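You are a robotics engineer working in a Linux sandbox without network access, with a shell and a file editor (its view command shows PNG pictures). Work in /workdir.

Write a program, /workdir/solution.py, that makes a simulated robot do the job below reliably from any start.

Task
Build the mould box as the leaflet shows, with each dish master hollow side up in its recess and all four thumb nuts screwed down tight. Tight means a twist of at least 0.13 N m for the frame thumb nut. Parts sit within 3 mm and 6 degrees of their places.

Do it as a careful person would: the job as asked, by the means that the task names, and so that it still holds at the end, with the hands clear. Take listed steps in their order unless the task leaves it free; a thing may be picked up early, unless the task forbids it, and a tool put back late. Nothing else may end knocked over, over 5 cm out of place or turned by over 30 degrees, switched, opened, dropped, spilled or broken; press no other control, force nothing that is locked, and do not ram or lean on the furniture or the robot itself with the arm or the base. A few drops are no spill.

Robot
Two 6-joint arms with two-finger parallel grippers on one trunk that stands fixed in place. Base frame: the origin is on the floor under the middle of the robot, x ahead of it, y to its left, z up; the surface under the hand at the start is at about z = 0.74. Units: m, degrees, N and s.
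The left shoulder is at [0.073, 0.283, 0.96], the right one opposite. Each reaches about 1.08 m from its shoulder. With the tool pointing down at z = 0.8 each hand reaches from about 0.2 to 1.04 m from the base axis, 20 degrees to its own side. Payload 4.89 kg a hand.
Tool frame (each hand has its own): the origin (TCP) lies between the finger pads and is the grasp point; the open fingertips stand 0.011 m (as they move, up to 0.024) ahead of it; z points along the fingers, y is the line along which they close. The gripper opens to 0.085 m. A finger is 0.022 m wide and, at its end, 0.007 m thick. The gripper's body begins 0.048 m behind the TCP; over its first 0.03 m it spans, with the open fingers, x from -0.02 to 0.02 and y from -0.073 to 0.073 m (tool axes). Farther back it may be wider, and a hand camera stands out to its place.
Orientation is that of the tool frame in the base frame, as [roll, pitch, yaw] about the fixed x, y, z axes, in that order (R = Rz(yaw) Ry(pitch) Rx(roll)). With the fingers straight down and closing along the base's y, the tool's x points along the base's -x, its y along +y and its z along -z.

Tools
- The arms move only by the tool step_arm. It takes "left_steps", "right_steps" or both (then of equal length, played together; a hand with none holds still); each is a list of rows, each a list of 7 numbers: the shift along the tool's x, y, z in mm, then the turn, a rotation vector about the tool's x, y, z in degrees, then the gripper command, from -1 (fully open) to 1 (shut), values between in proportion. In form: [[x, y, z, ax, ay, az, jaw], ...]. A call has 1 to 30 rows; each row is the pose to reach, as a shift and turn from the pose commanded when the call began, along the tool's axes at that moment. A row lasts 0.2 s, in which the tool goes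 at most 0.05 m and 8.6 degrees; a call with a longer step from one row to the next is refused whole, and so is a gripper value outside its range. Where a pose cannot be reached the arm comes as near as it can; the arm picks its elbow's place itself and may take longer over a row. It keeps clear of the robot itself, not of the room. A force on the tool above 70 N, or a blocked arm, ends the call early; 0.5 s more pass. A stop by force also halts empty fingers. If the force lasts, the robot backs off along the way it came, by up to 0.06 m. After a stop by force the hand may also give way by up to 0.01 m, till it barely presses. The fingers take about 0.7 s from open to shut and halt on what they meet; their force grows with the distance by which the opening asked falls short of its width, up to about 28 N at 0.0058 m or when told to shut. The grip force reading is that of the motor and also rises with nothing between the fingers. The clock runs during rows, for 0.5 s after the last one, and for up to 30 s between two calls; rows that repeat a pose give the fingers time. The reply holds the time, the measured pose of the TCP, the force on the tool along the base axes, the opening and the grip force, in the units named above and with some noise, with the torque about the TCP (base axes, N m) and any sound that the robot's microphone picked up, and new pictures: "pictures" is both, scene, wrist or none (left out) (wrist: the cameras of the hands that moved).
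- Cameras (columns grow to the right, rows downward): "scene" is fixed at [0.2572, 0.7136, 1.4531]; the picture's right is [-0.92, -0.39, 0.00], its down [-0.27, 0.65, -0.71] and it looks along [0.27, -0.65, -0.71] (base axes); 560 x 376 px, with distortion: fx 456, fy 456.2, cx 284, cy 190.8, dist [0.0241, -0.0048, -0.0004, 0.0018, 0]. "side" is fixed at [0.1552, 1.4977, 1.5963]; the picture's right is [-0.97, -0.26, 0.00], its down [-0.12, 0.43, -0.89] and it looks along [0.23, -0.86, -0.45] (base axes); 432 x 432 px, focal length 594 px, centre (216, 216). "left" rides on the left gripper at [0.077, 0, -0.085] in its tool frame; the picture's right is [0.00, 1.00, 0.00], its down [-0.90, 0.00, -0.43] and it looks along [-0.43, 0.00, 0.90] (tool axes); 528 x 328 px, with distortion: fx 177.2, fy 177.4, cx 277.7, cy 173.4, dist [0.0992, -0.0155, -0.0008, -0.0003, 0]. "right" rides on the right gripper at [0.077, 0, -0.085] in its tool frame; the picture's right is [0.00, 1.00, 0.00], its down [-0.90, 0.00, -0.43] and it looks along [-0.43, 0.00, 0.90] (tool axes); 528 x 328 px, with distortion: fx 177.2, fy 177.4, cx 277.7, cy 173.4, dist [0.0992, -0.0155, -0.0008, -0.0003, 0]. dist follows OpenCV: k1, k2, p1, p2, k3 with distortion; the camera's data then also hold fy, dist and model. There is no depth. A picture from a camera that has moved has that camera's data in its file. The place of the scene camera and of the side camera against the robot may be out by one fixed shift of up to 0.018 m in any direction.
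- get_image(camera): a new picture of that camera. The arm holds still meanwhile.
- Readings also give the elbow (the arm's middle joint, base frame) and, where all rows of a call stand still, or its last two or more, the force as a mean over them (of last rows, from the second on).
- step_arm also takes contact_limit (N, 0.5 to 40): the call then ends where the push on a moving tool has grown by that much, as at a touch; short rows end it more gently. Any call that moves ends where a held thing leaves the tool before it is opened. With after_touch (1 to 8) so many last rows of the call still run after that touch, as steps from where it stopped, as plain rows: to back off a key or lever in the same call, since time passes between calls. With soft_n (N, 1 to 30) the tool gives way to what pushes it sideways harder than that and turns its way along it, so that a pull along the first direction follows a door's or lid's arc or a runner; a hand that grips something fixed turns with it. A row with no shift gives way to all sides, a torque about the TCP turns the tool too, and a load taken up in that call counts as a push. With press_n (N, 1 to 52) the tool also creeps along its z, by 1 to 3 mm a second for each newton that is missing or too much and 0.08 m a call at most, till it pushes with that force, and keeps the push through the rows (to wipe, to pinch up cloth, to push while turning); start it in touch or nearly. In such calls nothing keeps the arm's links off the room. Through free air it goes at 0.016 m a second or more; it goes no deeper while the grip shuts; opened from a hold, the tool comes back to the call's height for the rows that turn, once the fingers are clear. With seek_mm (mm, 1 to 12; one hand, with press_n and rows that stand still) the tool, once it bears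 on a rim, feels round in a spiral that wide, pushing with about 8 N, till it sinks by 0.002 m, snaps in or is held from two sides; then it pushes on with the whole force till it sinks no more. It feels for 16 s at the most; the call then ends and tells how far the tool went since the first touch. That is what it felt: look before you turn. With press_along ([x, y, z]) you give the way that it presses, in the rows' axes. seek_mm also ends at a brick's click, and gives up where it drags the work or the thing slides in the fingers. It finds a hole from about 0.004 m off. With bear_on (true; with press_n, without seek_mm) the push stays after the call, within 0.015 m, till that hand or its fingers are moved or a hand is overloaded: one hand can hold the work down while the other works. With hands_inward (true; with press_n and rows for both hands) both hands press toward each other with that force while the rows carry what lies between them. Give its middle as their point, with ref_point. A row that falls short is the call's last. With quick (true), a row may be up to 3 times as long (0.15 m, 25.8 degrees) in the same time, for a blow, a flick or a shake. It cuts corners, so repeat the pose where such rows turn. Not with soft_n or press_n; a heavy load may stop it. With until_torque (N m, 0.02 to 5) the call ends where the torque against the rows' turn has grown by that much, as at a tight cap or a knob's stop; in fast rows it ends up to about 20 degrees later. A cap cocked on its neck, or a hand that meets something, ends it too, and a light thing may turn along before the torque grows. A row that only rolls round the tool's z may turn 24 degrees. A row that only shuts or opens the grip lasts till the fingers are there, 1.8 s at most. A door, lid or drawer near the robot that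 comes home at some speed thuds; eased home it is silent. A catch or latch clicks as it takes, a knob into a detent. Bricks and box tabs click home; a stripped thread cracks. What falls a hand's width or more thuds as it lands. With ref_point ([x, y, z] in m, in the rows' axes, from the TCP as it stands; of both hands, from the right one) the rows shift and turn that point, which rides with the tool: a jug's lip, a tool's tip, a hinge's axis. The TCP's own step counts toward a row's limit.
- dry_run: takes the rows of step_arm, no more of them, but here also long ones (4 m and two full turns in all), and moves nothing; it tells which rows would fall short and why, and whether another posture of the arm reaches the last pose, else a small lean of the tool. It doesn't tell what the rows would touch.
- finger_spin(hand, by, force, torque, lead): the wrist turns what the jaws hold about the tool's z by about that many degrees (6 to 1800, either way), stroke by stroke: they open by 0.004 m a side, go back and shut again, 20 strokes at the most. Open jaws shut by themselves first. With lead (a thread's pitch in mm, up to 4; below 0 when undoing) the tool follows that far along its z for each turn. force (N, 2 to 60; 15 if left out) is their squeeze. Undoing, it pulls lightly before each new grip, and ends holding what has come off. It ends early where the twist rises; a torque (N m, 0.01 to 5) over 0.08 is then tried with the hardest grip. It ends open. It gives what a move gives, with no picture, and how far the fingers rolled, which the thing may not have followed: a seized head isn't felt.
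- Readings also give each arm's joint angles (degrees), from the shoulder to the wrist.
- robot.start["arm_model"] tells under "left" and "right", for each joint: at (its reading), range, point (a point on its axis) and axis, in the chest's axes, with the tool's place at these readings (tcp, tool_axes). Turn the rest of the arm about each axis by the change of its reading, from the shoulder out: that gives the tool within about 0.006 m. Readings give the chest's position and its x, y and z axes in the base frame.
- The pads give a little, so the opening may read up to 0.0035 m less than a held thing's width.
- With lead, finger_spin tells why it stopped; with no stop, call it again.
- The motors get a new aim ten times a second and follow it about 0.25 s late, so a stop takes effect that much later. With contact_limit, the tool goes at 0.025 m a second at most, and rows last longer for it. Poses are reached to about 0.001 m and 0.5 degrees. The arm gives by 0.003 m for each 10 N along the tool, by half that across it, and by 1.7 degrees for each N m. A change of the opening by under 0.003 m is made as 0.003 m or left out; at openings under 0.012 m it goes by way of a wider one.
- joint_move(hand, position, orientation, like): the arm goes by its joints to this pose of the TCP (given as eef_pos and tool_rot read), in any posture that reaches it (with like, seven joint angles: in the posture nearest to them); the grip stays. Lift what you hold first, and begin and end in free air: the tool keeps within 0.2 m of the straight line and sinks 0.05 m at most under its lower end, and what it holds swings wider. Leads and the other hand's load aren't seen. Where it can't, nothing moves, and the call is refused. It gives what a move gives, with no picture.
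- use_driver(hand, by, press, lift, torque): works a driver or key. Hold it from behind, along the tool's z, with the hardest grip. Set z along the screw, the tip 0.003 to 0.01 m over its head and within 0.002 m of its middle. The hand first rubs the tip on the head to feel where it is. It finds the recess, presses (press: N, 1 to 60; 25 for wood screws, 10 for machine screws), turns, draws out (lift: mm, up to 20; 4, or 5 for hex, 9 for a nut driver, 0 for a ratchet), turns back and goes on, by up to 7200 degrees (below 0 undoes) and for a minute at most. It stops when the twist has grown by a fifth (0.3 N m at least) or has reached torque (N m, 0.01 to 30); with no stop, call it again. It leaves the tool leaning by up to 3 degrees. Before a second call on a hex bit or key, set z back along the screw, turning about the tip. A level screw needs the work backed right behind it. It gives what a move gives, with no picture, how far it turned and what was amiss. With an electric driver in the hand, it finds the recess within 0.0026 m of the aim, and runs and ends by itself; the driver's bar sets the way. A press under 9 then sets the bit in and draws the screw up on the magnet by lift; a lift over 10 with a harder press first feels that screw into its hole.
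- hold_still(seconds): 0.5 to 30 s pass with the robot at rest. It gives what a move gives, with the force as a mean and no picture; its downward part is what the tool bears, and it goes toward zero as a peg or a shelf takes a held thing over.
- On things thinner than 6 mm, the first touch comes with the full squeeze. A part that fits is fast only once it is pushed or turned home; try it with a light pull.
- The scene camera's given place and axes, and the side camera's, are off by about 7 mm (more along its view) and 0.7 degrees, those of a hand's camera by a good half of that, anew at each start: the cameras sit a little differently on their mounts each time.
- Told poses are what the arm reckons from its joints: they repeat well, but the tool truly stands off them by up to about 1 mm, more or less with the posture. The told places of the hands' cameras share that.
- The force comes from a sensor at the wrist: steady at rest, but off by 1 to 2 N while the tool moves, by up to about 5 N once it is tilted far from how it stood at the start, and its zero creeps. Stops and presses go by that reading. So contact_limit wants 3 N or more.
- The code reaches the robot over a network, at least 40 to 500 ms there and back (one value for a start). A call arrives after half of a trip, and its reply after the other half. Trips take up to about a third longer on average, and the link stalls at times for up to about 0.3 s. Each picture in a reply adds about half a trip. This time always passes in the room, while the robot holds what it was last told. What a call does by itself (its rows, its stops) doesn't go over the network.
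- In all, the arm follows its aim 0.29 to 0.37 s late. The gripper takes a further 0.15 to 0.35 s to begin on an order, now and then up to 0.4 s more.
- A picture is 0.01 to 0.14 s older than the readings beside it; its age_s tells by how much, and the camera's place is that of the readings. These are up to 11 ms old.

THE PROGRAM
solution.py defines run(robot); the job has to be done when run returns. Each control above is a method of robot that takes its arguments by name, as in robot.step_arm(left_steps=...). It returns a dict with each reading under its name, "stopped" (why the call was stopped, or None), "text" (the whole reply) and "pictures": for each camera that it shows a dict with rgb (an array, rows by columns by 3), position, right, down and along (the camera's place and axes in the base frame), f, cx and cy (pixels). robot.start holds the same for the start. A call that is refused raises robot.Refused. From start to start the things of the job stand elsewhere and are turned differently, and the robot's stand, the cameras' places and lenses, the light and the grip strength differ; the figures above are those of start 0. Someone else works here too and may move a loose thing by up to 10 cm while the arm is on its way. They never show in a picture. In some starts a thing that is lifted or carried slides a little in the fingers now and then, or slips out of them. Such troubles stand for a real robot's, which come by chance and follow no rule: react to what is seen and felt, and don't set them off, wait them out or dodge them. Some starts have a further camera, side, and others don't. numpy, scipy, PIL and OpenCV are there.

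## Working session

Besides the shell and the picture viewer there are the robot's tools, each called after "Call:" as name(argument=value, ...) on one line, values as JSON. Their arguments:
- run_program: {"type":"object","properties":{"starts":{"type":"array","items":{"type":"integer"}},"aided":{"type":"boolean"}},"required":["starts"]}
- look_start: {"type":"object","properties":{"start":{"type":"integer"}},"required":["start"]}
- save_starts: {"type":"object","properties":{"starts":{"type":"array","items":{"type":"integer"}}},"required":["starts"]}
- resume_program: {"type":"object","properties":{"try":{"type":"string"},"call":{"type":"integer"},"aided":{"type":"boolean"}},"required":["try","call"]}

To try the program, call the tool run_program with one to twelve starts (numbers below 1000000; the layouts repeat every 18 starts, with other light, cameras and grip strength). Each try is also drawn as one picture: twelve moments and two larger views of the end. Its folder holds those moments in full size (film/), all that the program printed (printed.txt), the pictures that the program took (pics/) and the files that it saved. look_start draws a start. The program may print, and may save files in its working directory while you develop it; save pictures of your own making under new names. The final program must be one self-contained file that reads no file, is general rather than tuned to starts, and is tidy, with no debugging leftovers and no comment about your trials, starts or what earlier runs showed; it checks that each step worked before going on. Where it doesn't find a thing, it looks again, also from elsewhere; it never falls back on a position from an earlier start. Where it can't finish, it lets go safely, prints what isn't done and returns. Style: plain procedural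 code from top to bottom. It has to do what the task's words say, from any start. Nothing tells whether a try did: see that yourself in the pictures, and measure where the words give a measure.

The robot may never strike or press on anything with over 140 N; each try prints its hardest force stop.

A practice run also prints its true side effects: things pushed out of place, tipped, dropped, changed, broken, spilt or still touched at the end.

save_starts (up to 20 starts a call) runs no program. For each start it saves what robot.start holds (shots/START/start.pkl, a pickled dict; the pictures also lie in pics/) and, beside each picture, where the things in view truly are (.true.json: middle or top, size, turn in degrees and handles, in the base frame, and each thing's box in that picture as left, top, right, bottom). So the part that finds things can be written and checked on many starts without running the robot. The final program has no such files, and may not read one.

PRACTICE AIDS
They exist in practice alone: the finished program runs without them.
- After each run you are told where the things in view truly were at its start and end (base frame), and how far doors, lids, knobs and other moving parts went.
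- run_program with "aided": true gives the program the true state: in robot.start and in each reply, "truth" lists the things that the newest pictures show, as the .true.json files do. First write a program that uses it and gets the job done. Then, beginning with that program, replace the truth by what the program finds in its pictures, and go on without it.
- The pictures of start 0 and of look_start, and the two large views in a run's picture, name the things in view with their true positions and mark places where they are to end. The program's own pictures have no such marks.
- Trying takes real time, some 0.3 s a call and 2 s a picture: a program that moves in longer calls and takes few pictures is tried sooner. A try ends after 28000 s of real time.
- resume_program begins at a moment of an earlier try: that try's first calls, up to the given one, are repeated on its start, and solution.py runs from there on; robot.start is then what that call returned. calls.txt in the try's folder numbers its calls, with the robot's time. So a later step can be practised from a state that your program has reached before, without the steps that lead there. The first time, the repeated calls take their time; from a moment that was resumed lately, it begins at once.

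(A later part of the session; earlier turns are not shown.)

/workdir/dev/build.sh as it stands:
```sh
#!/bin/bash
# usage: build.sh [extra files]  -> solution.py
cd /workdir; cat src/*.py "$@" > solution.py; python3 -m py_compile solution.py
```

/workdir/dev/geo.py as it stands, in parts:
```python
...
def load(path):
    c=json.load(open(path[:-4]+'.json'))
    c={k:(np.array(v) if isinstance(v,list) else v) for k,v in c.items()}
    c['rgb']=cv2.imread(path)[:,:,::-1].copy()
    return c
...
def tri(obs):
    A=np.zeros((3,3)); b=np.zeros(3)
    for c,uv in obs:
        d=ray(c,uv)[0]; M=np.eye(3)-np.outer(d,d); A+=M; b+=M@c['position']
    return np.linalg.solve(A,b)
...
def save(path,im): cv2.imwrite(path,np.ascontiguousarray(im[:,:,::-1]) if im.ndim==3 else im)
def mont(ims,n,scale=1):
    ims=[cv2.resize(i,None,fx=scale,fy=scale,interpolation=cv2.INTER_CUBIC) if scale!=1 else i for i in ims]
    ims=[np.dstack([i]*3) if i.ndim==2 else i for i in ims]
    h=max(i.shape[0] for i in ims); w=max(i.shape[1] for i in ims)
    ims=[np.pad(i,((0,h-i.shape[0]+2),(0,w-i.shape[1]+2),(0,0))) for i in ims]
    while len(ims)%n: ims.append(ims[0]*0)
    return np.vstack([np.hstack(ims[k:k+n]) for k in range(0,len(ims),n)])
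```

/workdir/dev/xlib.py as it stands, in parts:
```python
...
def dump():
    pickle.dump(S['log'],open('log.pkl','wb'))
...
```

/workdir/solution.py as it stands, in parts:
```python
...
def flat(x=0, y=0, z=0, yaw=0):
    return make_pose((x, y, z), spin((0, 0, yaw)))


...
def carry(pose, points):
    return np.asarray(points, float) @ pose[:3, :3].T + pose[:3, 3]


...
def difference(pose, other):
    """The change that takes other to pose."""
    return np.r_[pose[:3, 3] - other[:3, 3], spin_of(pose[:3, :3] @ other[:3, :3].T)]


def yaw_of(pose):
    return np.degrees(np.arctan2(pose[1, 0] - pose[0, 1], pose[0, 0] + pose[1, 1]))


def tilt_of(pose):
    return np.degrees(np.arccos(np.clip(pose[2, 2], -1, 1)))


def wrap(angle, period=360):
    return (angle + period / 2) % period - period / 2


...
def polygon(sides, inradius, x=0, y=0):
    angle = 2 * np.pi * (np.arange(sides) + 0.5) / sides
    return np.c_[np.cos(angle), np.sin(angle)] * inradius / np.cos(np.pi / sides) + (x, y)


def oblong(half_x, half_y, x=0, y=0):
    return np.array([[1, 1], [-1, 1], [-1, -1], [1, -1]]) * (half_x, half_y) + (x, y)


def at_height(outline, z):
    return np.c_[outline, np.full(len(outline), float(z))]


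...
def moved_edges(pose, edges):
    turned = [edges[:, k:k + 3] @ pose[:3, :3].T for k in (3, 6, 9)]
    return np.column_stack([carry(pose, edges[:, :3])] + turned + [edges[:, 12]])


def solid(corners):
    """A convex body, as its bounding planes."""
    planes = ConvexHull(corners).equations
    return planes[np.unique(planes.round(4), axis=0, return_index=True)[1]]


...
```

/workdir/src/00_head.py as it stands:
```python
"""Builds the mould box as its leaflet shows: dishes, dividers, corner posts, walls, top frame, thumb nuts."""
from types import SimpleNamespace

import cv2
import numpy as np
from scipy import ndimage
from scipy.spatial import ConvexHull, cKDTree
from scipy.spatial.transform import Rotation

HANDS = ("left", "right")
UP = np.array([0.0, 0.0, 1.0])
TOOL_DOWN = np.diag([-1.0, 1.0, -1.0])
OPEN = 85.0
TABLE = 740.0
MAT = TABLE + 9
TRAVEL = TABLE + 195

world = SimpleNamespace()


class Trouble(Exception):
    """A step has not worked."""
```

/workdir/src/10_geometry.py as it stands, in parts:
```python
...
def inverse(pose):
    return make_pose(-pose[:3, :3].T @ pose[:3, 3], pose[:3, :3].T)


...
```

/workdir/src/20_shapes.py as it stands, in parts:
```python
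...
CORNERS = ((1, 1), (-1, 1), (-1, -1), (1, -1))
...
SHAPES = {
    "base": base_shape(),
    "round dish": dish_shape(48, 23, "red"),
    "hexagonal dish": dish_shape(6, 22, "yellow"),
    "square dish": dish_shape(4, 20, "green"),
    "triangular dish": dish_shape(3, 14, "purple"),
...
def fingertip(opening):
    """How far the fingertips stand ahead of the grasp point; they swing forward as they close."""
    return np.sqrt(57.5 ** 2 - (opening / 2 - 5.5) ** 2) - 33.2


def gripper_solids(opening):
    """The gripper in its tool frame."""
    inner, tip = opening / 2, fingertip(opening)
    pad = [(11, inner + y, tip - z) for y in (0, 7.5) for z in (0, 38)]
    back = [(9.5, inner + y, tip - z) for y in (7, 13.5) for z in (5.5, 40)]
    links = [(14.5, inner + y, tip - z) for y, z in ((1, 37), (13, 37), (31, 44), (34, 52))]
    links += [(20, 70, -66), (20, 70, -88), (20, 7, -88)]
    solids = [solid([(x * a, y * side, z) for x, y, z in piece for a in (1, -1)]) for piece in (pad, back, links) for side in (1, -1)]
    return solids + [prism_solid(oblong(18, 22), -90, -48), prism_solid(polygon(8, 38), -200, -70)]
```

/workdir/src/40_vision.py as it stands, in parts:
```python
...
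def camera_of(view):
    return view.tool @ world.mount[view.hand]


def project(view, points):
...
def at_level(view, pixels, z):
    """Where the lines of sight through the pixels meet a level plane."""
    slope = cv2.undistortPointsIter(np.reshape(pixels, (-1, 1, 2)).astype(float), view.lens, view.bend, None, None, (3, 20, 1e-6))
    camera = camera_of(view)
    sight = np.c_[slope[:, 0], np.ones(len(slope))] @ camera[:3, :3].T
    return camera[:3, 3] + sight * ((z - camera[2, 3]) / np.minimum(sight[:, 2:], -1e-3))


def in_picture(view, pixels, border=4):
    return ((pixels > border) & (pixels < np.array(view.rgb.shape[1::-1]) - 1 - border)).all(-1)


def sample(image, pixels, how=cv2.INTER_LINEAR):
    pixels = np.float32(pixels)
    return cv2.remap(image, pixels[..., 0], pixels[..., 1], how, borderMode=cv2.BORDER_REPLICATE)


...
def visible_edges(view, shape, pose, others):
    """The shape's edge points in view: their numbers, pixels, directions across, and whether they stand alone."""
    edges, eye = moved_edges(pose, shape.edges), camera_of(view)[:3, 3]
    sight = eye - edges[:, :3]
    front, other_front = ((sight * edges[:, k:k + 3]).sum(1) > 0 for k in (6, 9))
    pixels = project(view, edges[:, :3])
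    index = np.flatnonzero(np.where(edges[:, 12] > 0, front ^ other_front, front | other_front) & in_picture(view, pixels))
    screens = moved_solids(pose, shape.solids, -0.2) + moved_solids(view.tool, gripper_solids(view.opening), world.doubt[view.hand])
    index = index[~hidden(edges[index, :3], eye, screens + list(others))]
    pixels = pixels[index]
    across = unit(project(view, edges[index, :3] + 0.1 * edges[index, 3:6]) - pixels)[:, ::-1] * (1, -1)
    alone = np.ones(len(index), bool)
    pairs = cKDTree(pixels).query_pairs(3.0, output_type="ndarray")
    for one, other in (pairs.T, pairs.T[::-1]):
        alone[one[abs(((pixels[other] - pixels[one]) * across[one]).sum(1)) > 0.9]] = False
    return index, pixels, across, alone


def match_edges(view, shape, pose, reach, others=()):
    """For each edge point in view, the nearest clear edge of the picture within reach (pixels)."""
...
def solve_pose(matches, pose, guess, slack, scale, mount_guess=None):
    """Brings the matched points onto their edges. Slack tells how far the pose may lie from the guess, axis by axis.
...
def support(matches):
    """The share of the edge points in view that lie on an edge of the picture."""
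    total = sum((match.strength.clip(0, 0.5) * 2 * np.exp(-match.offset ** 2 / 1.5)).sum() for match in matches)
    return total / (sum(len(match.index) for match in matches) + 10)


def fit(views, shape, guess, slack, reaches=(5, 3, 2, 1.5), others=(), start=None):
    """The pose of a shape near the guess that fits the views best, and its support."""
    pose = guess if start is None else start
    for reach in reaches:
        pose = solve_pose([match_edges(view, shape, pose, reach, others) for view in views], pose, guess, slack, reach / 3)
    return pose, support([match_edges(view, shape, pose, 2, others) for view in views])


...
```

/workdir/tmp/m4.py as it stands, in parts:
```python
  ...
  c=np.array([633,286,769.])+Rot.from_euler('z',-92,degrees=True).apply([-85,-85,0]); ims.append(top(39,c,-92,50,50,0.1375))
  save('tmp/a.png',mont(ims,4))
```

Call:
run_program(starts=[1,2,3,5,6,8,9,11,15,16], aided=true)

```text
start 1: the program ran to its end; ended at 130 s after 71 calls; force stops 0; side effects: none; picture: runs/007_start1/film.png
truly, at the start (base frame, m): mould box base middle [0.719, -0.152, 0.792], turned -92.0 degrees; round dish master middle [0.463, 0.175, 0.76], turned 132.0 degrees; hexagonal dish master middle [0.485, 0.027, 0.761], turned -98.0 degrees; square dish master middle [0.547, 0.26, 0.761], turned 68.0 degrees; triangular dish master middle [0.544, 0.104, 0.761], turned -138.0 degrees; orange divider middle [0.498, -0.377, 0.773], turned -91.0 degrees; teal divider middle [0.55, -0.378, 0.773], turned -91.0 degrees; grooved corner post middle [0.482, -0.03, 0.776], turned 114.0 degrees; grooved corner post middle [0.618, -0.01, 0.776], turned -179.0 degrees; grooved corner post middle [0.439, -0.38, 0.767],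 turned -70.0 degrees; grooved corner post middle [0.467, -0.278, 0.776], turned -122.0 degrees; wall panel middle [0.602, -0.379, 0.775], turned -91.0 degrees; wall panel middle [0.654, -0.38, 0.775], turned -91.0 degrees; wall panel middle [0.706, -0.381, 0.775], turned -91.0 degrees; wall panel middle [0.758, -0.382, 0.775], turned -91.0 degrees; top frame middle [0.697, 0.174, 0.765], turned -91.0 degrees
truly, at the end (base frame, m): mould box base middle [0.719, -0.152, 0.792], turned -92.0 degrees; round dish master middle [0.463, 0.175, 0.76], turned 132.0 degrees; hexagonal dish master middle [0.485, 0.027, 0.761], turned -98.0 degrees; square dish master middle [0.547, 0.26, 0.761], turned 68.0 degrees; triangular dish master middle [0.544, 0.104, 0.761], turned -138.0 degrees; orange divider middle [0.498, -0.377, 0.773], turned -91.0 degrees; teal divider middle [0.55, -0.378, 0.773], turned -91.0 degrees; grooved corner post middle [0.482, -0.03, 0.776], turned 114.0 degrees; grooved corner post middle [0.618, -0.01, 0.776], turned -179.0 degrees; grooved corner post middle [0.439, -0.38, 0.767], turned -70.0 degrees; grooved corner post middle [0.467, -0.278, 0.776], turned -122.0 degrees; wall panel middle [0.602, -0.379, 0.775], turned -91.0 degrees; wall panel middle [0.654, -0.38, 0.775], turned -91.0 degrees; wall panel middle [0.706, -0.381, 0.775], turned -91.0 degrees; wall panel middle [0.758, -0.382, 0.775], turned -91.0 degrees; top frame middle [0.697, 0.174, 0.765], turned -91.0 degrees
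base left [ 752.20848129 -151.43464001  934.59315579] None [ 713.8 -115.6  939.4] ['left hand out of reach, approached as far as the arm can: row 12 (row 12: joint 3 at its end (1 is at the shoulder); short by 0.012 m and 0.0 degrees)', "left joints allow a turn about the tool's z of: [200.0, -140.0]"]
base left [ 727.753817   -182.62818544  914.92753998] None [ 712.6 -116.5  938.9] ['left hand out of reach, approached as far as the arm can: row 1 (row 1: joint 3 at its end (1 is at the shoulder); short by 0.006 m and 6.0 degrees)', "left joints allow a turn about the tool's z of: [200.0, -150.0]"]
base left [ 771.42705563 -151.58255911  851.53854717] None [ 722.5 -151.6  871.4] ['left hand out of reach, approached as far as the arm can: row 3 (row 3: the arm is stretched; short by 0.005 m and 1.0 degrees)', "left joints allow a turn about the tool's z of: [200.0, -140.0]"]

start 2: the program ran to its end; ended at 97 s after 71 calls; force stops 0; side effects: none; picture: runs/007_start2/film.png
truly, at the start (base frame, m): mould box base middle [0.647, -0.038, 0.792], turned -78.0 degrees; round dish master middle [0.415, 0.274, 0.761], turned 123.0 degrees; hexagonal dish master middle [0.462, 0.027, 0.761], turned 24.0 degrees; square dish master middle [0.451, 0.382, 0.757], turned -86.0 degrees; triangular dish master middle [0.372, 0.37, 0.754], turned 37.0 degrees; orange divider middle [0.434, -0.319, 0.773], turned -90.0 degrees; teal divider middle [0.486, -0.319, 0.773], turned -90.0 degrees; grooved corner post middle [0.395, -0.075, 0.776], turned -170.0 degrees; grooved corner post middle [0.488, 0.138, 0.776], turned 63.0 degrees; grooved corner post middle [0.488, -0.201, 0.776], turned -110.0 degrees; grooved corner post middle [0.397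, -0.231, 0.776], turned 102.0 degrees; wall panel middle [0.538, -0.319, 0.775], turned -90.0 degrees; wall panel middle [0.59, -0.319, 0.775], turned -90.0 degrees; wall panel middle [0.642, -0.319, 0.775], turned -90.0 degrees; wall panel middle [0.694, -0.319, 0.775], turned -90.0 degrees; top frame middle [0.624, 0.236, 0.765], turned -90.0 degrees
truly, at the end (base frame, m): mould box base middle [0.647, -0.038, 0.792], turned -78.0 degrees; round dish master middle [0.415, 0.274, 0.761], turned 123.0 degrees; hexagonal dish master middle [0.462, 0.027, 0.761], turned 24.0 degrees; square dish master middle [0.451, 0.382, 0.757], turned -86.0 degrees; triangular dish master middle [0.372, 0.37, 0.754], turned 37.0 degrees; orange divider middle [0.434, -0.319, 0.773], turned -90.0 degrees; teal divider middle [0.486, -0.319, 0.773], turned -90.0 degrees; grooved corner post middle [0.395, -0.075, 0.776], turned -170.0 degrees; grooved corner post middle [0.488, 0.138, 0.776], turned 63.0 degrees; grooved corner post middle [0.488, -0.201, 0.776], turned -110.0 degrees; grooved corner post middle [0.397, -0.231, 0.776], turned 102.0 degrees; wall panel middle [0.538, -0.319, 0.775], turned -90.0 degrees; wall panel middle [0.59, -0.319, 0.775], turned -90.0 degrees; wall panel middle [0.642, -0.319, 0.775], turned -90.0 degrees; wall panel middle [0.694, -0.319, 0.775], turned -90.0 degrees; top frame middle [0.624, 0.236, 0.765], turned -90.0 degrees

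start 3: the program ran to its end; ended at 99 s after 71 calls; force stops 0; side effects: none; picture: runs/007_start3/film.png
truly, at the start (base frame, m): mould box base middle [0.673, 0.052, 0.792], turned -90.0 degrees; round dish master middle [0.468, 0.333, 0.761], turned 75.0 degrees; hexagonal dish master middle [0.567, -0.103, 0.761], turned 107.0 degrees; square dish master middle [0.511, 0.446, 0.761], turned 31.0 degrees; triangular dish master middle [0.509, 0.103, 0.761], turned -148.0 degrees; orange divider middle [0.489, -0.232, 0.773], turned -90.0 degrees; teal divider middle [0.541, -0.232, 0.773], turned -90.0 degrees; grooved corner post middle [0.455, 0.031, 0.776], turned 160.0 degrees; grooved corner post middle [0.452, -0.124, 0.776], turned 53.0 degrees; grooved corner post middle [0.775, -0.101, 0.776], turned 33.0 degrees; grooved corner post middle [0.5, -0.082, 0.776], turned -90.0 degrees; wall panel middle [0.593, -0.233, 0.775], turned -90.0 degrees; wall panel middle [0.645, -0.233, 0.775], turned -90.0 degrees; wall panel middle [0.697, -0.234, 0.775], turned -90.0 degrees; wall panel middle [0.749, -0.234, 0.775], turned -90.0 degrees; top frame middle [0.683, 0.322, 0.765], turned -90.0 degrees
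truly, at the end (base frame, m): mould box base middle [0.673, 0.052, 0.792], turned -90.0 degrees; round dish master middle [0.468, 0.333, 0.761], turned 75.0 degrees; hexagonal dish master middle [0.567, -0.103, 0.761], turned 107.0 degrees; square dish master middle [0.511, 0.446, 0.761], turned 31.0 degrees; triangular dish master middle [0.509, 0.103, 0.761], turned -148.0 degrees; orange divider middle [0.489, -0.232, 0.773], turned -90.0 degrees; teal divider middle [0.541, -0.232, 0.773], turned -90.0 degrees; grooved corner post middle [0.455, 0.031, 0.776], turned 160.0 degrees; grooved corner post middle [0.452, -0.124, 0.776], turned 53.0 degrees; grooved corner post middle [0.775, -0.101, 0.776], turned 33.0 degrees; grooved corner post middle [0.5, -0.082, 0.776], turned -90.0 degrees; wall panel middle [0.593, -0.233, 0.775], turned -90.0 degrees; wall panel middle [0.645, -0.233, 0.775], turned -90.0 degrees; wall panel middle [0.697, -0.234, 0.775], turned -90.0 degrees; wall panel middle [0.749, -0.234, 0.775], turned -90.0 degrees; top frame middle [0.683, 0.322, 0.765], turned -90.0 degrees

start 5: the program ran to its end; ended at 97 s after 71 calls; force stops 0; side effects: none; picture: runs/007_start5/film.png
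truly, at the start (base frame, m): mould box base middle [0.66, -0.101, 0.792], turned -86.0 degrees; round dish master middle [0.468, 0.318, 0.758], turned -24.0 degrees; hexagonal dish master middle [0.411, -0.178, 0.761], turned 106.0 degrees; square dish master middle [0.39, 0.271, 0.758], turned 0.0 degrees; triangular dish master middle [0.451, 0.111, 0.761], turned -60.0 degrees; orange divider middle [0.443, -0.38, 0.773], turned -90.0 degrees; teal divider middle [0.495, -0.379, 0.773], turned -90.0 degrees; grooved corner post middle [0.505, -0.207, 0.776], turned -18.0 degrees; grooved corner post middle [0.555, -0.272, 0.776], turned 178.0 degrees; grooved corner post middle [0.414, -0.377, 0.776], turned 94.0 degrees; grooved corner post middle [0.379, -0.03, 0.767], turned 172.0 degrees; wall panel middle [0.547, -0.379, 0.775], turned -90.0 degrees; wall panel middle [0.599, -0.379, 0.775], turned -90.0 degrees; wall panel middle [0.651, -0.378, 0.775], turned -90.0 degrees; wall panel middle [0.703, -0.378, 0.775], turned -90.0 degrees; top frame middle [0.629, 0.176, 0.765], turned -90.0 degrees
truly, at the end (base frame, m): mould box base middle [0.66, -0.101, 0.792], turned -86.0 degrees; round dish master middle [0.468, 0.318, 0.758], turned -24.0 degrees; hexagonal dish master middle [0.411, -0.178, 0.761], turned 106.0 degrees; square dish master middle [0.39, 0.271, 0.758], turned 0.0 degrees; triangular dish master middle [0.451, 0.111, 0.761], turned -60.0 degrees; orange divider middle [0.443, -0.38, 0.773], turned -90.0 degrees; teal divider middle [0.495, -0.379, 0.773], turned -90.0 degrees; grooved corner post middle [0.505, -0.207, 0.776], turned -18.0 degrees; grooved corner post middle [0.555, -0.272, 0.776], turned 178.0 degrees;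 grooved corner post middle [0.414, -0.377, 0.776], turned 94.0 degrees; grooved corner post middle [0.379, -0.03, 0.767], turned 172.0 degrees; wall panel middle [0.547, -0.379, 0.775], turned -90.0 degrees; wall panel middle [0.599, -0.379, 0.775], turned -90.0 degrees; wall panel middle [0.651, -0.378, 0.775], turned -90.0 degrees; wall panel middle [0.703, -0.378, 0.775], turned -90.0 degrees; top frame middle [0.629, 0.176, 0.765], turned -90.0 degrees
base left [ 712.98758604 -101.19400072  851.41444198] None [ 707.2 -100.2  854. ] ['left hand out of reach, approached as far as the arm can: row 5 (row 5: joint 3 at its end (1 is at the shoulder); short by 0.007 m and 2.0 degrees)', "left joints allow a turn about the tool's z of: [200.0, -150.0]"]

start 6: the program ran to its end; ended at 81 s after 59 calls; force stops 0; side effects: none; picture: runs/007_start6/film.png
truly, at the start (base frame, m): mould box base middle [0.491, 0.053, 0.792], turned -176.0 degrees; round dish master middle [0.237, 0.446, 0.757], turned -152.0 degrees; hexagonal dish master middle [0.31, 0.177, 0.761], turned -75.0 degrees; square dish master middle [0.316, 0.245, 0.761], turned 61.0 degrees; triangular dish master middle [0.238, 0.212, 0.757], turned -4.0 degrees; orange divider middle [0.298, -0.228, 0.773], turned -90.0 degrees; teal divider middle [0.35, -0.228, 0.773], turned -90.0 degrees; grooved corner post middle [0.329, 0.118, 0.776], turned -113.0 degrees; grooved corner post middle [0.481, -0.118, 0.776], turned -85.0 degrees; grooved corner post middle [0.229, -0.256, 0.753], turned -176.0 degrees; grooved corner post middle [0.233, 0.037, 0.767], turned 10.0 degrees; wall panel middle [0.402, -0.228, 0.775], turned -90.0 degrees; wall panel middle [0.454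, -0.227, 0.775], turned -90.0 degrees; wall panel middle [0.506, -0.227, 0.775], turned -90.0 degrees; wall panel middle [0.558, -0.226, 0.775], turned -90.0 degrees; top frame middle [0.483, 0.328, 0.765], turned -90.0 degrees
truly, at the end (base frame, m): mould box base middle [0.491, 0.053, 0.792], turned -176.0 degrees; round dish master middle [0.237, 0.446, 0.757], turned -152.0 degrees; hexagonal dish master middle [0.31, 0.177, 0.761], turned -75.0 degrees; square dish master middle [0.316, 0.245, 0.761], turned 61.0 degrees; triangular dish master middle [0.238, 0.212, 0.757], turned -4.0 degrees; orange divider middle [0.298, -0.228, 0.773], turned -90.0 degrees; teal divider middle [0.35, -0.228, 0.773], turned -90.0 degrees; grooved corner post middle [0.329, 0.118, 0.776], turned -113.0 degrees; grooved corner post middle [0.481, -0.118, 0.776], turned -85.0 degrees; grooved corner post middle [0.229, -0.256, 0.753], turned -176.0 degrees; grooved corner post middle [0.233, 0.037, 0.767], turned 10.0 degrees; wall panel middle [0.402, -0.228, 0.775], turned -90.0 degrees; wall panel middle [0.454, -0.227, 0.775], turned -90.0 degrees; wall panel middle [0.506, -0.227, 0.775], turned -90.0 degrees; wall panel middle [0.558, -0.226, 0.775], turned -90.0 degrees; top frame middle [0.483, 0.328, 0.765], turned -90.0 degrees

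start 8: the program ran to its end; ended at 127 s after 71 calls; force stops 0; side effects: none; picture: runs/007_start8/film.png
truly, at the start (base frame, m): mould box base middle [0.682, -0.03, 0.792], turned -94.0 degrees; round dish master middle [0.479, 0.371, 0.758], turned 8.0 degrees; hexagonal dish master middle [0.477, -0.024, 0.761], turned 84.0 degrees; square dish master middle [0.47, 0.308, 0.757], turned -89.0 degrees; triangular dish master middle [0.537, 0.099, 0.761], turned 51.0 degrees; orange divider middle [0.479, -0.301, 0.773], turned -94.0 degrees; teal divider middle [0.531, -0.305, 0.773], turned -94.0 degrees; grooved corner post middle [0.504, -0.189, 0.776], turned 148.0 degrees; grooved corner post middle [0.431, 0.159, 0.753], turned 88.0 degrees; grooved corner post middle [0.554, -0.181, 0.776], turned -157.0 degrees; grooved corner post middle [0.701, -0.19, 0.776], turned 49.0 degrees; wall panel middle [0.582, -0.309, 0.775], turned -94.0 degrees; wall panel middle [0.634, -0.312, 0.775], turned -94.0 degrees; wall panel middle [0.686, -0.316, 0.775], turned -94.0 degrees; wall panel middle [0.738, -0.32, 0.775], turned -94.0 degrees; top frame middle [0.71, 0.238, 0.765], turned -94.0 degrees
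truly, at the end (base frame, m): mould box base middle [0.682, -0.03, 0.792], turned -94.0 degrees; round dish master middle [0.479, 0.371, 0.758], turned 8.0 degrees; hexagonal dish master middle [0.477, -0.024, 0.761], turned 84.0 degrees; square dish master middle [0.47, 0.308, 0.757], turned -89.0 degrees; triangular dish master middle [0.537, 0.099, 0.761], turned 51.0 degrees; orange divider middle [0.479, -0.301, 0.773], turned -94.0 degrees; teal divider middle [0.531, -0.305, 0.773], turned -94.0 degrees; grooved corner post middle [0.504, -0.189, 0.776], turned 148.0 degrees; grooved corner post middle [0.431, 0.159, 0.753], turned 88.0 degrees; grooved corner post middle [0.554, -0.181, 0.776], turned -157.0 degrees; grooved corner post middle [0.701, -0.19, 0.776], turned 49.0 degrees; wall panel middle [0.582, -0.309, 0.775], turned -94.0 degrees; wall panel middle [0.634, -0.312, 0.775], turned -94.0 degrees; wall panel middle [0.686, -0.316, 0.775], turned -94.0 degrees; wall panel middle [0.738, -0.32, 0.775], turned -94.0 degrees; top frame middle [0.71, 0.238, 0.765], turned -94.0 degrees

start 9: the program ran to its end; ended at 135 s after 71 calls; force stops 0; side effects: none; picture: runs/007_start9/film.png
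truly, at the start (base frame, m): mould box base middle [0.666, -0.084, 0.792], turned -90.0 degrees; round dish master middle [0.525, 0.216, 0.761], turned 67.0 degrees; hexagonal dish master middle [0.433, 0.252, 0.758], turned -87.0 degrees; square dish master middle [0.459, 0.311, 0.761], turned 99.0 degrees; triangular dish master middle [0.517, 0.086, 0.761], turned 56.0 degrees; orange divider middle [0.484, -0.369, 0.773], turned -90.0 degrees; teal divider middle [0.536, -0.369, 0.773], turned -90.0 degrees; grooved corner post middle [0.468, -0.05, 0.776], turned 20.0 degrees; grooved corner post middle [0.556, -0.249, 0.776], turned -179.0 degrees; grooved corner post middle [0.738, -0.226, 0.776], turned 116.0 degrees; grooved corner post middle [0.481, -0.172, 0.776], turned -113.0 degrees; wall panel middle [0.588, -0.369, 0.775], turned -90.0 degrees; wall panel middle [0.64, -0.369, 0.775], turned -90.0 degrees; wall panel middle [0.692, -0.369, 0.775], turned -90.0 degrees; wall panel middle [0.744, -0.369, 0.775], turned -90.0 degrees; top frame middle [0.674, 0.186, 0.765], turned -90.0 degrees
truly, at the end (base frame, m): mould box base middle [0.666, -0.084, 0.792], turned -90.0 degrees; round dish master middle [0.525, 0.216, 0.761], turned 67.0 degrees; hexagonal dish master middle [0.433, 0.252, 0.758], turned -87.0 degrees; square dish master middle [0.459, 0.311, 0.761], turned 99.0 degrees; triangular dish master middle [0.517, 0.086, 0.761], turned 56.0 degrees; orange divider middle [0.484, -0.369, 0.773], turned -90.0 degrees; teal divider middle [0.536, -0.369, 0.773], turned -90.0 degrees; grooved corner post middle [0.468, -0.05, 0.776], turned 20.0 degrees; grooved corner post middle [0.556, -0.249, 0.776], turned -179.0 degrees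; grooved corner post middle [0.738, -0.226, 0.776], turned 116.0 degrees; grooved corner post middle [0.481, -0.172, 0.776], turned -113.0 degrees; wall panel middle [0.588, -0.369, 0.775], turned -90.0 degrees; wall panel middle [0.64, -0.369, 0.775], turned -90.0 degrees; wall panel middle [0.692, -0.369, 0.775], turned -90.0 degrees; wall panel middle [0.744, -0.369, 0.775], turned -90.0 degrees; top frame middle [0.674, 0.186, 0.765], turned -90.0 degrees

start 11: the program ran to its end; ended at 122 s after 71 calls; force stops 0; side effects: none; picture: runs/007_start11/film.png
truly, at the start (base frame, m): mould box base middle [0.681, -0.061, 0.792], turned -90.0 degrees; round dish master middle [0.455, 0.222, 0.76], turned 47.0 degrees; hexagonal dish master middle [0.443, 0.004, 0.757], turned -32.0 degrees; square dish master middle [0.446, 0.343, 0.757], turned -102.0 degrees; triangular dish master middle [0.517, 0.083, 0.761], turned 7.0 degrees; orange divider middle [0.498, -0.346, 0.773], turned -90.0 degrees; teal divider middle [0.55, -0.346, 0.773], turned -90.0 degrees; grooved corner post middle [0.417, -0.048, 0.753], turned -120.0 degrees; grooved corner post middle [0.522, 0.004, 0.776], turned 93.0 degrees; grooved corner post middle [0.433, -0.184, 0.767], turned -95.0 degrees; grooved corner post middle [0.462, -0.291, 0.776], turned -11.0 degrees; wall panel middle [0.602, -0.346, 0.775], turned -90.0 degrees; wall panel middle [0.654, -0.346, 0.775], turned -90.0 degrees; wall panel middle [0.706, -0.347, 0.775], turned -90.0 degrees; wall panel middle [0.758, -0.347, 0.775], turned -90.0 degrees; top frame middle [0.69, 0.209, 0.765], turned -90.0 degrees
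truly, at the end (base frame, m): mould box base middle [0.681, -0.061, 0.792], turned -90.0 degrees; round dish master middle [0.455, 0.222, 0.76], turned 47.0 degrees; hexagonal dish master middle [0.443, 0.004, 0.757], turned -32.0 degrees; square dish master middle [0.446, 0.343, 0.757], turned -102.0 degrees; triangular dish master middle [0.517, 0.083, 0.761], turned 7.0 degrees; orange divider middle [0.498, -0.346, 0.773], turned -90.0 degrees; teal divider middle [0.55, -0.346, 0.773], turned -90.0 degrees; grooved corner post middle [0.417, -0.048, 0.753], turned -120.0 degrees; grooved corner post middle [0.522, 0.004, 0.776], turned 93.0 degrees; grooved corner post middle [0.433, -0.184, 0.767], turned -95.0 degrees; grooved corner post middle [0.462, -0.291, 0.776], turned -11.0 degrees; wall panel middle [0.602, -0.346, 0.775], turned -90.0 degrees; wall panel middle [0.654, -0.346, 0.775], turned -90.0 degrees; wall panel middle [0.706, -0.347, 0.775], turned -90.0 degrees; wall panel middle [0.758, -0.347, 0.775], turned -90.0 degrees; top frame middle [0.69, 0.209, 0.765], turned -90.0 degrees

start 15: the program ran to its end; ended at 116 s after 71 calls; force stops 0; side effects: none; picture: runs/007_start15/film.png
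truly, at the start (base frame, m): mould box base middle [0.727, -0.053, 0.792], turned -179.0 degrees; round dish master middle [0.506, 0.031, 0.76], turned 10.0 degrees; hexagonal dish master middle [0.5, 0.172, 0.757], turned -70.0 degrees; square dish master middle [0.588, 0.369, 0.761], turned -115.0 degrees; triangular dish master middle [0.512, 0.32, 0.76], turned -100.0 degrees; orange divider middle [0.543, -0.308, 0.773], turned -91.0 degrees; teal divider middle [0.595, -0.309, 0.773], turned -91.0 degrees; grooved corner post middle [0.481, -0.084, 0.767], turned 121.0 degrees; grooved corner post middle [0.684, 0.098, 0.776], turned 37.0 degrees; grooved corner post middle [0.583, -0.049, 0.776], turned 24.0 degrees; grooved corner post middle [0.51, -0.249, 0.776], turned -178.0 degrees; wall panel middle [0.647, -0.31, 0.775], turned -91.0 degrees; wall panel middle [0.699, -0.312, 0.775], turned -91.0 degrees; wall panel middle [0.751, -0.313, 0.775], turned -91.0 degrees; wall panel middle [0.803, -0.314, 0.775], turned -91.0 degrees; top frame middle [0.746, 0.242, 0.765], turned -91.0 degrees
truly, at the end (base frame, m): mould box base middle [0.727, -0.053, 0.792], turned -179.0 degrees; round dish master middle [0.506, 0.031, 0.76], turned 10.0 degrees; hexagonal dish master middle [0.5, 0.172, 0.757], turned -70.0 degrees; square dish master middle [0.588, 0.369, 0.761], turned -115.0 degrees; triangular dish master middle [0.512, 0.32, 0.76], turned -100.0 degrees; orange divider middle [0.543, -0.308, 0.773], turned -91.0 degrees; teal divider middle [0.595, -0.309, 0.773], turned -91.0 degrees; grooved corner post middle [0.481, -0.084, 0.767], turned 121.0 degrees; grooved corner post middle [0.684, 0.098, 0.776], turned 37.0 degrees; grooved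 corner post middle [0.583, -0.049, 0.776], turned 24.0 degrees; grooved corner post middle [0.51, -0.249, 0.776], turned -178.0 degrees; wall panel middle [0.647, -0.31, 0.775], turned -91.0 degrees; wall panel middle [0.699, -0.312, 0.775], turned -91.0 degrees; wall panel middle [0.751, -0.313, 0.775], turned -91.0 degrees; wall panel middle [0.803, -0.314, 0.775], turned -91.0 degrees; top frame middle [0.746, 0.242, 0.765], turned -91.0 degrees
base left [734.88138344 -83.67971611 914.89530859] None [751.2 -52.3 932.3] ['left hand out of reach, approached as far as the arm can: row 2 (row 2: joint 3 at its end (1 is at the shoulder); short by 0.004 m and 8.0 degrees)', "left joints allow a turn about the tool's z of: [190.0, -160.0]"]
base left [779.2910029  -53.2730239  851.53767784] None [758.  -52.6 860.2] ['left hand out of reach, approached as far as the arm can: row 5 (row 5: joint 3 at its end (1 is at the shoulder); short by 0.023 m and 7.0 degrees)', "left joints allow a turn about the tool's z of: [190.0, -150.0]"]

start 16: the program ran to its end; ended at 101 s after 71 calls; force stops 0; side effects: none; picture: runs/007_start16/film.png
truly, at the start (base frame, m): mould box base middle [0.647, 0.012, 0.792], turned -110.0 degrees; round dish master middle [0.43, 0.284, 0.761], turned -74.0 degrees; hexagonal dish master middle [0.391, 0.137, 0.759], turned -14.0 degrees; square dish master middle [0.403, 0.363, 0.761], turned 169.0 degrees; triangular dish master middle [0.469, 0.174, 0.761], turned -13.0 degrees; orange divider middle [0.434, -0.283, 0.773], turned -91.0 degrees; teal divider middle [0.486, -0.284, 0.773], turned -91.0 degrees; grooved corner post middle [0.554, -0.167, 0.776], turned -108.0 degrees; grooved corner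 post middle [0.398, -0.337, 0.776], turned -168.0 degrees; grooved corner post middle [0.472, 0.108, 0.776], turned -18.0 degrees; grooved corner post middle [0.726, -0.166, 0.776], turned 46.0 degrees; wall panel middle [0.538, -0.284, 0.775], turned -91.0 degrees; wall panel middle [0.59, -0.285, 0.775], turned -91.0 degrees; wall panel middle [0.642, -0.285, 0.775], turned -91.0 degrees; wall panel middle [0.694, -0.286, 0.775], turned -91.0 degrees; top frame middle [0.629, 0.27, 0.765], turned -91.0 degrees
truly, at the end (base frame, m): mould box base middle [0.647, 0.012, 0.792], turned -110.0 degrees; round dish master middle [0.43, 0.284, 0.761], turned -74.0 degrees; hexagonal dish master middle [0.391, 0.137, 0.759], turned -14.0 degrees; square dish master middle [0.403, 0.363, 0.761], turned 169.0 degrees; triangular dish master middle [0.469, 0.174, 0.761], turned -13.0 degrees; orange divider middle [0.434, -0.283, 0.773], turned -91.0 degrees; teal divider middle [0.486, -0.284, 0.773], turned -91.0 degrees; grooved corner post middle [0.554, -0.167, 0.776], turned -108.0 degrees; grooved corner post middle [0.398, -0.337, 0.776], turned -168.0 degrees; grooved corner post middle [0.472, 0.108, 0.776], turned -18.0 degrees; grooved corner post middle [0.726, -0.166, 0.776], turned 46.0 degrees; wall panel middle [0.538, -0.284, 0.775], turned -91.0 degrees; wall panel middle [0.59, -0.285, 0.775], turned -91.0 degrees; wall panel middle [0.642, -0.285, 0.775], turned -91.0 degrees; wall panel middle [0.694, -0.286, 0.775], turned -91.0 degrees; top frame middle [0.629, 0.27, 0.765], turned -91.0 degrees
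```

```bash
cd /workdir
cat > src/50_find.py <<'E'


# ---------------------------------------------------------------- finding the base and the frame

def edge_map(views, z, low, high, cell):
    """The views' edges laid on a level plane. Each cell holds its edge's direction as a doubled angle."""
    x, y = np.meshgrid(np.arange(low[0], high[0], cell), np.arange(low[1], high[1], cell))
    points = np.dstack([x, y, np.full(x.shape, z)])
    total, weights = np.zeros(x.shape + (2,)), np.zeros(x.shape)
    for view in views:
        pixels = project(view, points)
        clear = in_picture(view, pixels) & (sample(gripper_mask(view), pixels) == 0)
        grey = cv2.GaussianBlur(sample(view.rgb, pixels).mean(2), (0, 0), 0.7)
        down, right = np.gradient(np.log(grey + 20))
        weight = clear / np.linalg.norm(points - camera_of(view)[:3, 3], axis=2) ** 4
        total += np.dstack([right ** 2 - down ** 2, 2 * right * down]) * (weight / (right ** 2 + down ** 2 + 0.03 ** 2))[..., None]
        weights += weight
    return cv2.GaussianBlur(np.float32(total / np.maximum(weights, 1e-15)[..., None]), (0, 0), 1.0)


def gripper_mask(view):
    """255 where the gripper may be in the picture."""
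    mask = np.zeros(view.rgb.shape[:2], np.uint8)
    for corners in gripper_pieces(view.opening)[:-1]:
        points = carry(view.tool, np.vstack([a + (corners - a) * part for a in corners for part in (0, 0.25, 0.5)]))
        cv2.fillConvexPoly(mask, cv2.convexHull(np.int32(project(view, points))), 255)
    return cv2.dilate(mask, cv2.getStructuringElement(cv2.MORPH_ELLIPSE, (int(3 * world.doubt[view.hand]) * 2 + 1,) * 2))


def flat_candidates(views, shape, z, low, high, yaws):
    """For each yaw, the place in the area at which the shape's top edges match best: (merit, pose), the best first."""
    cell, reach = 2.0, 80
    field = edge_map(views, z, np.subtract(low, reach * cell), np.add(high, reach * cell + 1), cell)
    level = shape.edges[:, 2].max()
    top = shape.edges[shape.edges[:, 2] > level - 0.01]
    found = []
    for yaw in yaws:
        edges = moved_edges(flat(yaw=yaw), top)
        angle = 2 * np.arctan2(edges[:, 3], -edges[:, 4])
        stencil = np.zeros((2 * reach + 1, 2 * reach + 1, 2), np.float32)
        cells = np.round(edges[:, :2] / cell).astype(int) + reach
        np.add.at(stencil, (cells[:, 1], cells[:, 0]), np.c_[np.cos(angle), np.sin(angle)] / len(top))
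        _, merit, _, place = cv2.minMaxLoc(cv2.matchTemplate(field, stencil, cv2.TM_CCORR))
        found.append((merit, flat(low[0] + place[0] * cell, low[1] + place[1] * cell, z - level, yaw)))
    return sorted(found, key=lambda pair: -pair[0])


def find_flat(views, shape, z, low, high, slack, others=()):
    """The pose of the base or the frame, somewhere in an area, and its support."""
    starts = [pose for _, pose in flat_candidates(views, shape, z, low, high, np.arange(0, 90, 2.0))[:2]]
    turns = (0, 90, 180, 270) if shape.sides == 1 else (0,)
    return max((fit(views, shape, pose @ flat(yaw=turn), slack, others=others) for pose in starts for turn in turns), key=lambda pair: pair[1])


def calibrate(views, base):
    """Finds how a hand's camera really sits on its mount, from views of the base all round. Gives the base's pose."""
    hand, shape = views[0].hand, SHAPES["base"]
    told, matches = world.mount[hand], []
    for view in views:
        yaws = yaw_of(base) + np.arange(-3, 3.1, 1.5)
        rough = flat_candidates([view], shape, base[2, 3], base[:2, 3] - 36, base[:2, 3] + 36, yaws)[0][1]
        pose, backing = fit([view], shape, rough, (5, 5, 10, 2, 2, 3), (8, 5, 3, 2))
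        if backing > 0.3:
            matches.append(match_edges(view, shape, pose, 2))
    if len(matches) < 3:
        raise Trouble("the base is not seen well enough")
    guess, slack = flat(*base[:2, 3], BASE_TOP, yaw_of(base)), (30, 30, 2, 2, 2, 5)
    for scale in (20, 4, 1):
        base = solve_pose(matches, base, guess, slack, scale, told)
    world.doubt[hand] = 2.0
    for reach in (3, 2, 1.5):
        base = solve_pose([match_edges(view, shape, base, reach) for view in views], base, guess, slack, reach / 3, told)
    return base
E
python3 - <<'E'
s=open('/workdir/src/20_shapes.py').read()
a=s.index('def gripper_solids')
s=s[:a]+'''def gripper_pieces(opening):
    """The corners of the gripper's convex pieces in its tool frame; the last piece is its round body."""
    inner, tip = opening / 2, fingertip(opening)
    pad = [(11, inner + y, tip - z) for y in (0, 7.5) for z in (0, 38)]
    back = [(9.5, inner + y, tip - z) for y in (7, 13.5) for z in (5.5, 40)]
    links = [(14.5, inner + y, tip - z) for y, z in ((1, 37), (13, 37), (31, 44), (34, 52))]
    links += [(20, 70, -66), (20, 70, -88), (20, 7, -88)]
    pieces = [np.array([(x * a, y * side, z) for x, y, z in piece for a in (1, -1)])
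              for piece in (pad, back, links) for side in (1, -1)]
    palm, body = ((oblong(18, 22), -90, -48), (polygon(8, 38), -200, -70))
    return pieces + [np.vstack([at_height(outline, low), at_height(outline, high)]) for outline, low, high in (palm, body)]


@cache
def gripper_solids(opening):
    return [solid(corners) for corners in gripper_pieces(opening)]
'''
open('/workdir/src/20_shapes.py','w').write(s)
s=open('/workdir/src/00_head.py').read()
s=s.replace('from types','from functools import cache\nfrom types').replace('TRAVEL =','BASE_TOP = MAT + 21.5\nTRAVEL =')
open('/workdir/src/00_head.py','w').write(s)
s=open('/workdir/src/40_vision.py').read()
s=s.replace('gripper_solids(view.opening)','gripper_solids(round(view.opening))')
open('/workdir/src/40_vision.py','w').write(s)
E
cat > dev/off.py <<'E'
import glob,sys,pickle,time,os
sys.path.insert(0,'/workdir/dev')
from geo import save,mont
exec(''.join(open(f).read() for f in sorted(glob.glob('/workdir/src/*.py'))))
np.set_printoptions(precision=1,suppress=True,linewidth=220)
STARTS=[1,2,3,5,6,8,9,11,15,16,17]
def dataset(s,cal=True):
    V,M=pickle.load(open(f'/workdir/runs/{"006" if s==17 else "007"}_start{s}/log.pkl','rb'))
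    for v in V: v.rgb=np.float32(v.rgb)
    world.mount=dict(M); world.doubt={h:8.0 for h in HANDS}
    if cal: world.mount,world.base=pickle.load(open(f'/workdir/tmp/cal_{s}.pkl','rb')); world.doubt={h:2.0 for h in HANDS}
    T={}
    for v in V:
        for t in v.truth: T[t['name'],tuple(np.round(t['centre'],3))]=t
    return V,list(T.values())
def overlay(view,items,scale=3,margin=12,others=(),crop=True):
    im=cv2.resize(np.uint8(view.rgb),None,fx=scale,fy=scale,interpolation=cv2.INTER_CUBIC); al=[]
    for shape,pose in items:
        idx,px,ac,alone=visible_edges(view,shape,pose,others); q=(px+.5)*scale-.5; al.append(q)
        for (u,v),a in zip(q,alone): cv2.circle(im,(int(u*16),int(v*16)),11,(255,255,255) if a else (255,0,255),-1,cv2.LINE_AA,4)
    q=np.vstack(al) if al else []
    if crop and len(q):
        a=np.maximum(q.min(0)-margin*scale,0).astype(int); b=(q.max(0)+margin*scale).astype(int); im=im[a[1]:b[1],a[0]:b[0]]
    return im
E
cat > tmp/t1.py <<'E'
exec(open('/workdir/dev/off.py').read())
for s in STARTS:
    V,T=dataset(s,False); t0=time.time()
    tb=[t for t in T if 'base' in t['name']][0]; tf=[t for t in T if 'frame' in t['name']][0]
    told=dict(world.mount); out=f'{s}: '; bases=[]
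    for h in HANDS:
        sv=[v for v in V if v.tag=='survey' and v.hand==h]
        b,sc=find_flat(sv[:1],SHAPES['base'],BASE_TOP,(400,-250),(820,250),(5,5,8,1,1,3))
        out+=f'{h[0]} rough {b[:2,3]-1000*np.array(tb["centre"][:2])} {wrap(yaw_of(b)-tb["yaw"]):.0f} {sc:.2f} '
        b=flat(*b[:2,3],BASE_TOP,yaw_of(b)-90*round(wrap(yaw_of(b)-tb["yaw"])/90))
        b=calibrate([v for v in V if v.tag=='base' and v.hand==h],b); bases.append(b)
        out+=f'cal {difference(world.mount[h],told[h])} base {b[:3,3]-np.r_[1000*np.array(tb["centre"][:2]),0]} {wrap(yaw_of(b)-tb["yaw"]):.2f} tilt {tilt_of(b):.2f}\n    '
    pickle.dump((world.mount,bases),open(f'tmp/cal_{s}.pkl','wb'))
    f,sc=find_flat([v for v in V if v.tag=='survey' and v.hand=='left'],SHAPES['frame'],769,(350,-100),(850,500),(5,5,3,1,1,3))
    print(out+f'frame {f[:3,3]-1000*np.array(tf["centre"])} {wrap(yaw_of(f)-tf["yaw"],90):.1f} {sc:.2f}  {time.time()-t0:.1f}s')
E
python3 tmp/t1.py
```

```text
1: l rough [ 1.7 -2.2] 0 0.75 cal [ 1.7  2.6  2.6 -0.1 -0.4  0.3] base [  0.    0.3 769.9] 0.02 tilt 0.41
    r rough [-0.9  0.9] -0 0.80 cal [ 3.2 -4.9 -9.2 -0.5 -0.4 -0.5] base [ -0.4   0.1 770.4] 0.32 tilt 0.09
    frame [-0.1  0.5 -0.9] 0.1 0.78  3.0s
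2: l rough [-2.7 -2.7] -0 0.82 cal [-1.9  1.  -2.7 -0.1 -0.1 -0.2] base [  0.    0.1 770.7] 0.05 tilt 0.44
    r rough [-5.3  1.8] -0 0.78 cal [-3.8 -1.9  6.4 -0.1 -0.3  0.1] base [ -0.3  -0.3 769.8] -0.14 tilt 0.22
    frame [-0.3 -0.4  0.3] 0.1 0.83  3.0s
3: l rough [ 0.4 -3.1] -0 0.81 cal [ 0.   0.1 -3.4 -0.3  0.1 -0.2] base [  0.    0.1 770.6] -0.29 tilt 0.16
    r rough [-0.3  2.3] -0 0.83 cal [-0.4 -1.4 -8.1  0.   0.3 -0.1] base [  0.1  -0.3 770.3] 0.01 tilt 0.11
    frame [-0.6  0.  -0.7] -0.2 0.88  2.9s
5: l rough [ 2.4 -4.7] 0 0.79 cal [ 1.8  3.3  0.2 -0.   0.1 -0.4] base [  0.   -0.3 770.2] 0.56 tilt 0.23
    r rough [-2.6 -4.9] 0 0.85 cal [-1.5  4.7  5.3 -0.1 -0.4  0.3] base [  0.1  -0.2 770.1] 0.21 tilt 0.27
    frame [ 0.3  1.  -1.7] 0.7 0.78  2.9s
6: l rough [-2.7 -3.3] -1 0.77 cal [-1.6  2.9  2.   0.   0.2 -0.6] base [ -0.9   0.3 770.1] -0.08 tilt 0.43
    r rough [-1.7 -0.3] -0 0.86 cal [ 0.4  0.9 -6.3  0.3  0.  -0.1] base [ -0.2   0.8 770.4] 0.13 tilt 0.34
    frame [-0.7 -0.2 -1.7] 0.5 0.82  2.9s
8: l rough [ -3.6 -12.7] -1 0.68 cal [-3.5  0.5 12.4 -0.1 -0.  -0.6] base [ -1.   -0.1 769.7] -0.24 tilt 0.15
    r rough [ 0.7 -2.5] -0 0.81 cal [ 4.5  0.9 -8.5 -0.3 -0.5 -0. ] base [ -0.3  -0.5 771. ] -0.22 tilt 0.31
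    frame [-1.7 -0.1  0.3] -0.3 0.85  3.0s
9: l rough [-2.5  0.5] -0 0.83 cal [-0.3 -2.9 -6.  -0.   0.  -0.8] base [ -0.1   0.5 770.5] 0.51 tilt 0.55
    r rough [-6.8 -3.4] -0 0.86 cal [-6.4  3.5  6.  -0.  -0.2  0.2] base [ -0.5   0.3 771.1] -0.07 tilt 0.27
    frame [-0.   0.8  0. ] 0.5 0.84  3.1s
11: l rough [-2.9 -1.5] -0 0.72 cal [ 0.  -0.7 -9.  -0.4 -0.3 -0.2] base [ -0.2  -0.2 769. ] -0.10 tilt 0.34
    r rough [3.2 3.2] -1 0.79 cal [ 4.8 -5.5 -1.5 -0.1 -0.3 -0.4] base [ -0.3  -0.4 770.8] -0.27 tilt 0.15
    frame [ 0.  -0.3 -0.9] -0.2 0.78  3.3s
15: l rough [0.9 3.1] -0 0.76 cal [ 1.8 -2.5 -2.2 -0.2 -0.2 -0.1] base [ -0.1  -0.1 769.3] -0.13 tilt 0.25
    r rough [-1.1 -0.8] -0 0.79 cal [ 0.6  0.9 -3.2 -0.1 -0.3  0.4] base [  0.6  -0.7 770. ] -0.79 tilt 0.50
    frame [-0.1  1.7 -0.5] -0.2 0.84  3.1s
16: l rough [1.4 2.8] 0 0.75 cal [ 1.8 -2.9  0.7 -0.1  0.  -0. ] base [ -0.6   0.1 769.3] 0.10 tilt 0.22
    r rough [-0.2  0.8] -0 0.88 cal [-2.7 -1.8 -0.9 -0.2  0.3 -0.2] base [ -0.3   0.1 769.9] -0.08 tilt 0.17
    frame [-0.8 -0.3 -0.7] 0.5 0.80  3.1s
17: l rough [-6.  -3.8] -0 0.86 cal [-2.1  1.1 -4.6 -0.4 -0.2 -0.6] base [ -1.3   0.2 768. ] 0.21 tilt 2.13
    r rough [-3.1  2.5] -0 0.85 cal [-0.7 -1.9 -4.8  0.4  0.2 -0.3] base [ -1.9   0.  766.4] -0.07 tilt 2.31
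    frame [-1.4  1.1  0.5] 0.0 0.87  3.0s
```

```bash
cd /workdir; cat > tmp/t2.py <<'E'
exec(open('/workdir/dev/off.py').read())
np.set_printoptions(precision=2)
sh=SHAPES['base']; rows=[]
for s in STARTS:
    V,T=dataset(s)
    for v in V:
        if v.tag!='base': continue
        b=world.base[HANDS.index(v.hand)]
        p,sc=fit([v],sh,b,(2,2,2,1,1,1),(2,1.5,1.5))
        m=match_edges(v,sh,p,1.5); E=sh.edges[m.index]
        top=(E[:,2]==0)&(abs(E[:,5])<0.1)&(m.weight>0.5)
        q=carry(inverse(p),at_level(v,m.pixels,p[2,3]+(carry(p,E[:,:3])[:,2:]-p[2,3])))
        out=np.c_[E[:,4],-E[:,3]]; d=((q[:,:2]-E[:,:2])*out).sum(1)
        dist=np.linalg.norm(camera_of(v)[:3,3]-carry(p,E[:,:3]),axis=1)
        rows.append(np.c_[E[:,:2],out,d,dist][top])
R=np.vstack(rows)
F={'outer':None,'round':(-40,40,26),'hex':(40,40,28),'sq':(-40,-40,31),'tri':(46.5,-42,31),'sx+':(50,0,12),'sx-':(-50,0,12),'sy+':(0,35,12),'sy-':(0,-35,12)}
for x,y in CORNERS: F[f'p{x}{y}']=(85*x,85*y,20)
for k,f in F.items():
    sel=(abs(R[:,:2]).max(1)>107) if f is None else np.hypot(R[:,0]-f[0],R[:,1]-f[1])<f[2]
    r=R[sel]; A=np.c_[r[:,2:4],np.ones(len(r))]
    x=np.linalg.lstsq(A,r[:,4],rcond=None)[0]; print(k,len(r),x,(r[:,4]-A@x).std().round(2))
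ims=[]
for s in (1,3,8,11,15,17):
    V,T=dataset(s); v=[v for v in V if v.tag=='survey' and v.hand=='left']
    ims+=[np.uint8(v[0].rgb[:250,100:440]),np.uint8(v[1].rgb[:250,100:440])]
save('tmp/a.png',mont(ims,4,1.3))
E
python3 tmp/t2.py
```

```text
outer 36462 [0.01 0.06 0.02] 0.32
round 5434 [ 0.13 -0.42 -0.16] 0.41
hex 4544 [-0.06 -0.24 -0.09] 0.43
sq 4476 [-0.05  0.07  0.45] 0.58
tri 4611 [0.13 0.12 0.08] 0.53
sx+ 1365 [-0.13 -0.01 -0.01] 0.44
sx- 1270 [0.05 0.07 0.34] 0.48
sy+ 1437 [ 0.01 -0.15 -0.16] 0.41
sy- 1585 [-0.11  0.21  0.14] 0.47
p11 1843 [-0.01 -0.1   0.12] 0.38
p-11 1696 [-0.19  0.6   0.62] 0.36
p-1-1 2072 [-0.15 -0.02  0.63] 0.42
p1-1 2345 [0.07 0.03 0.36] 0.42
```

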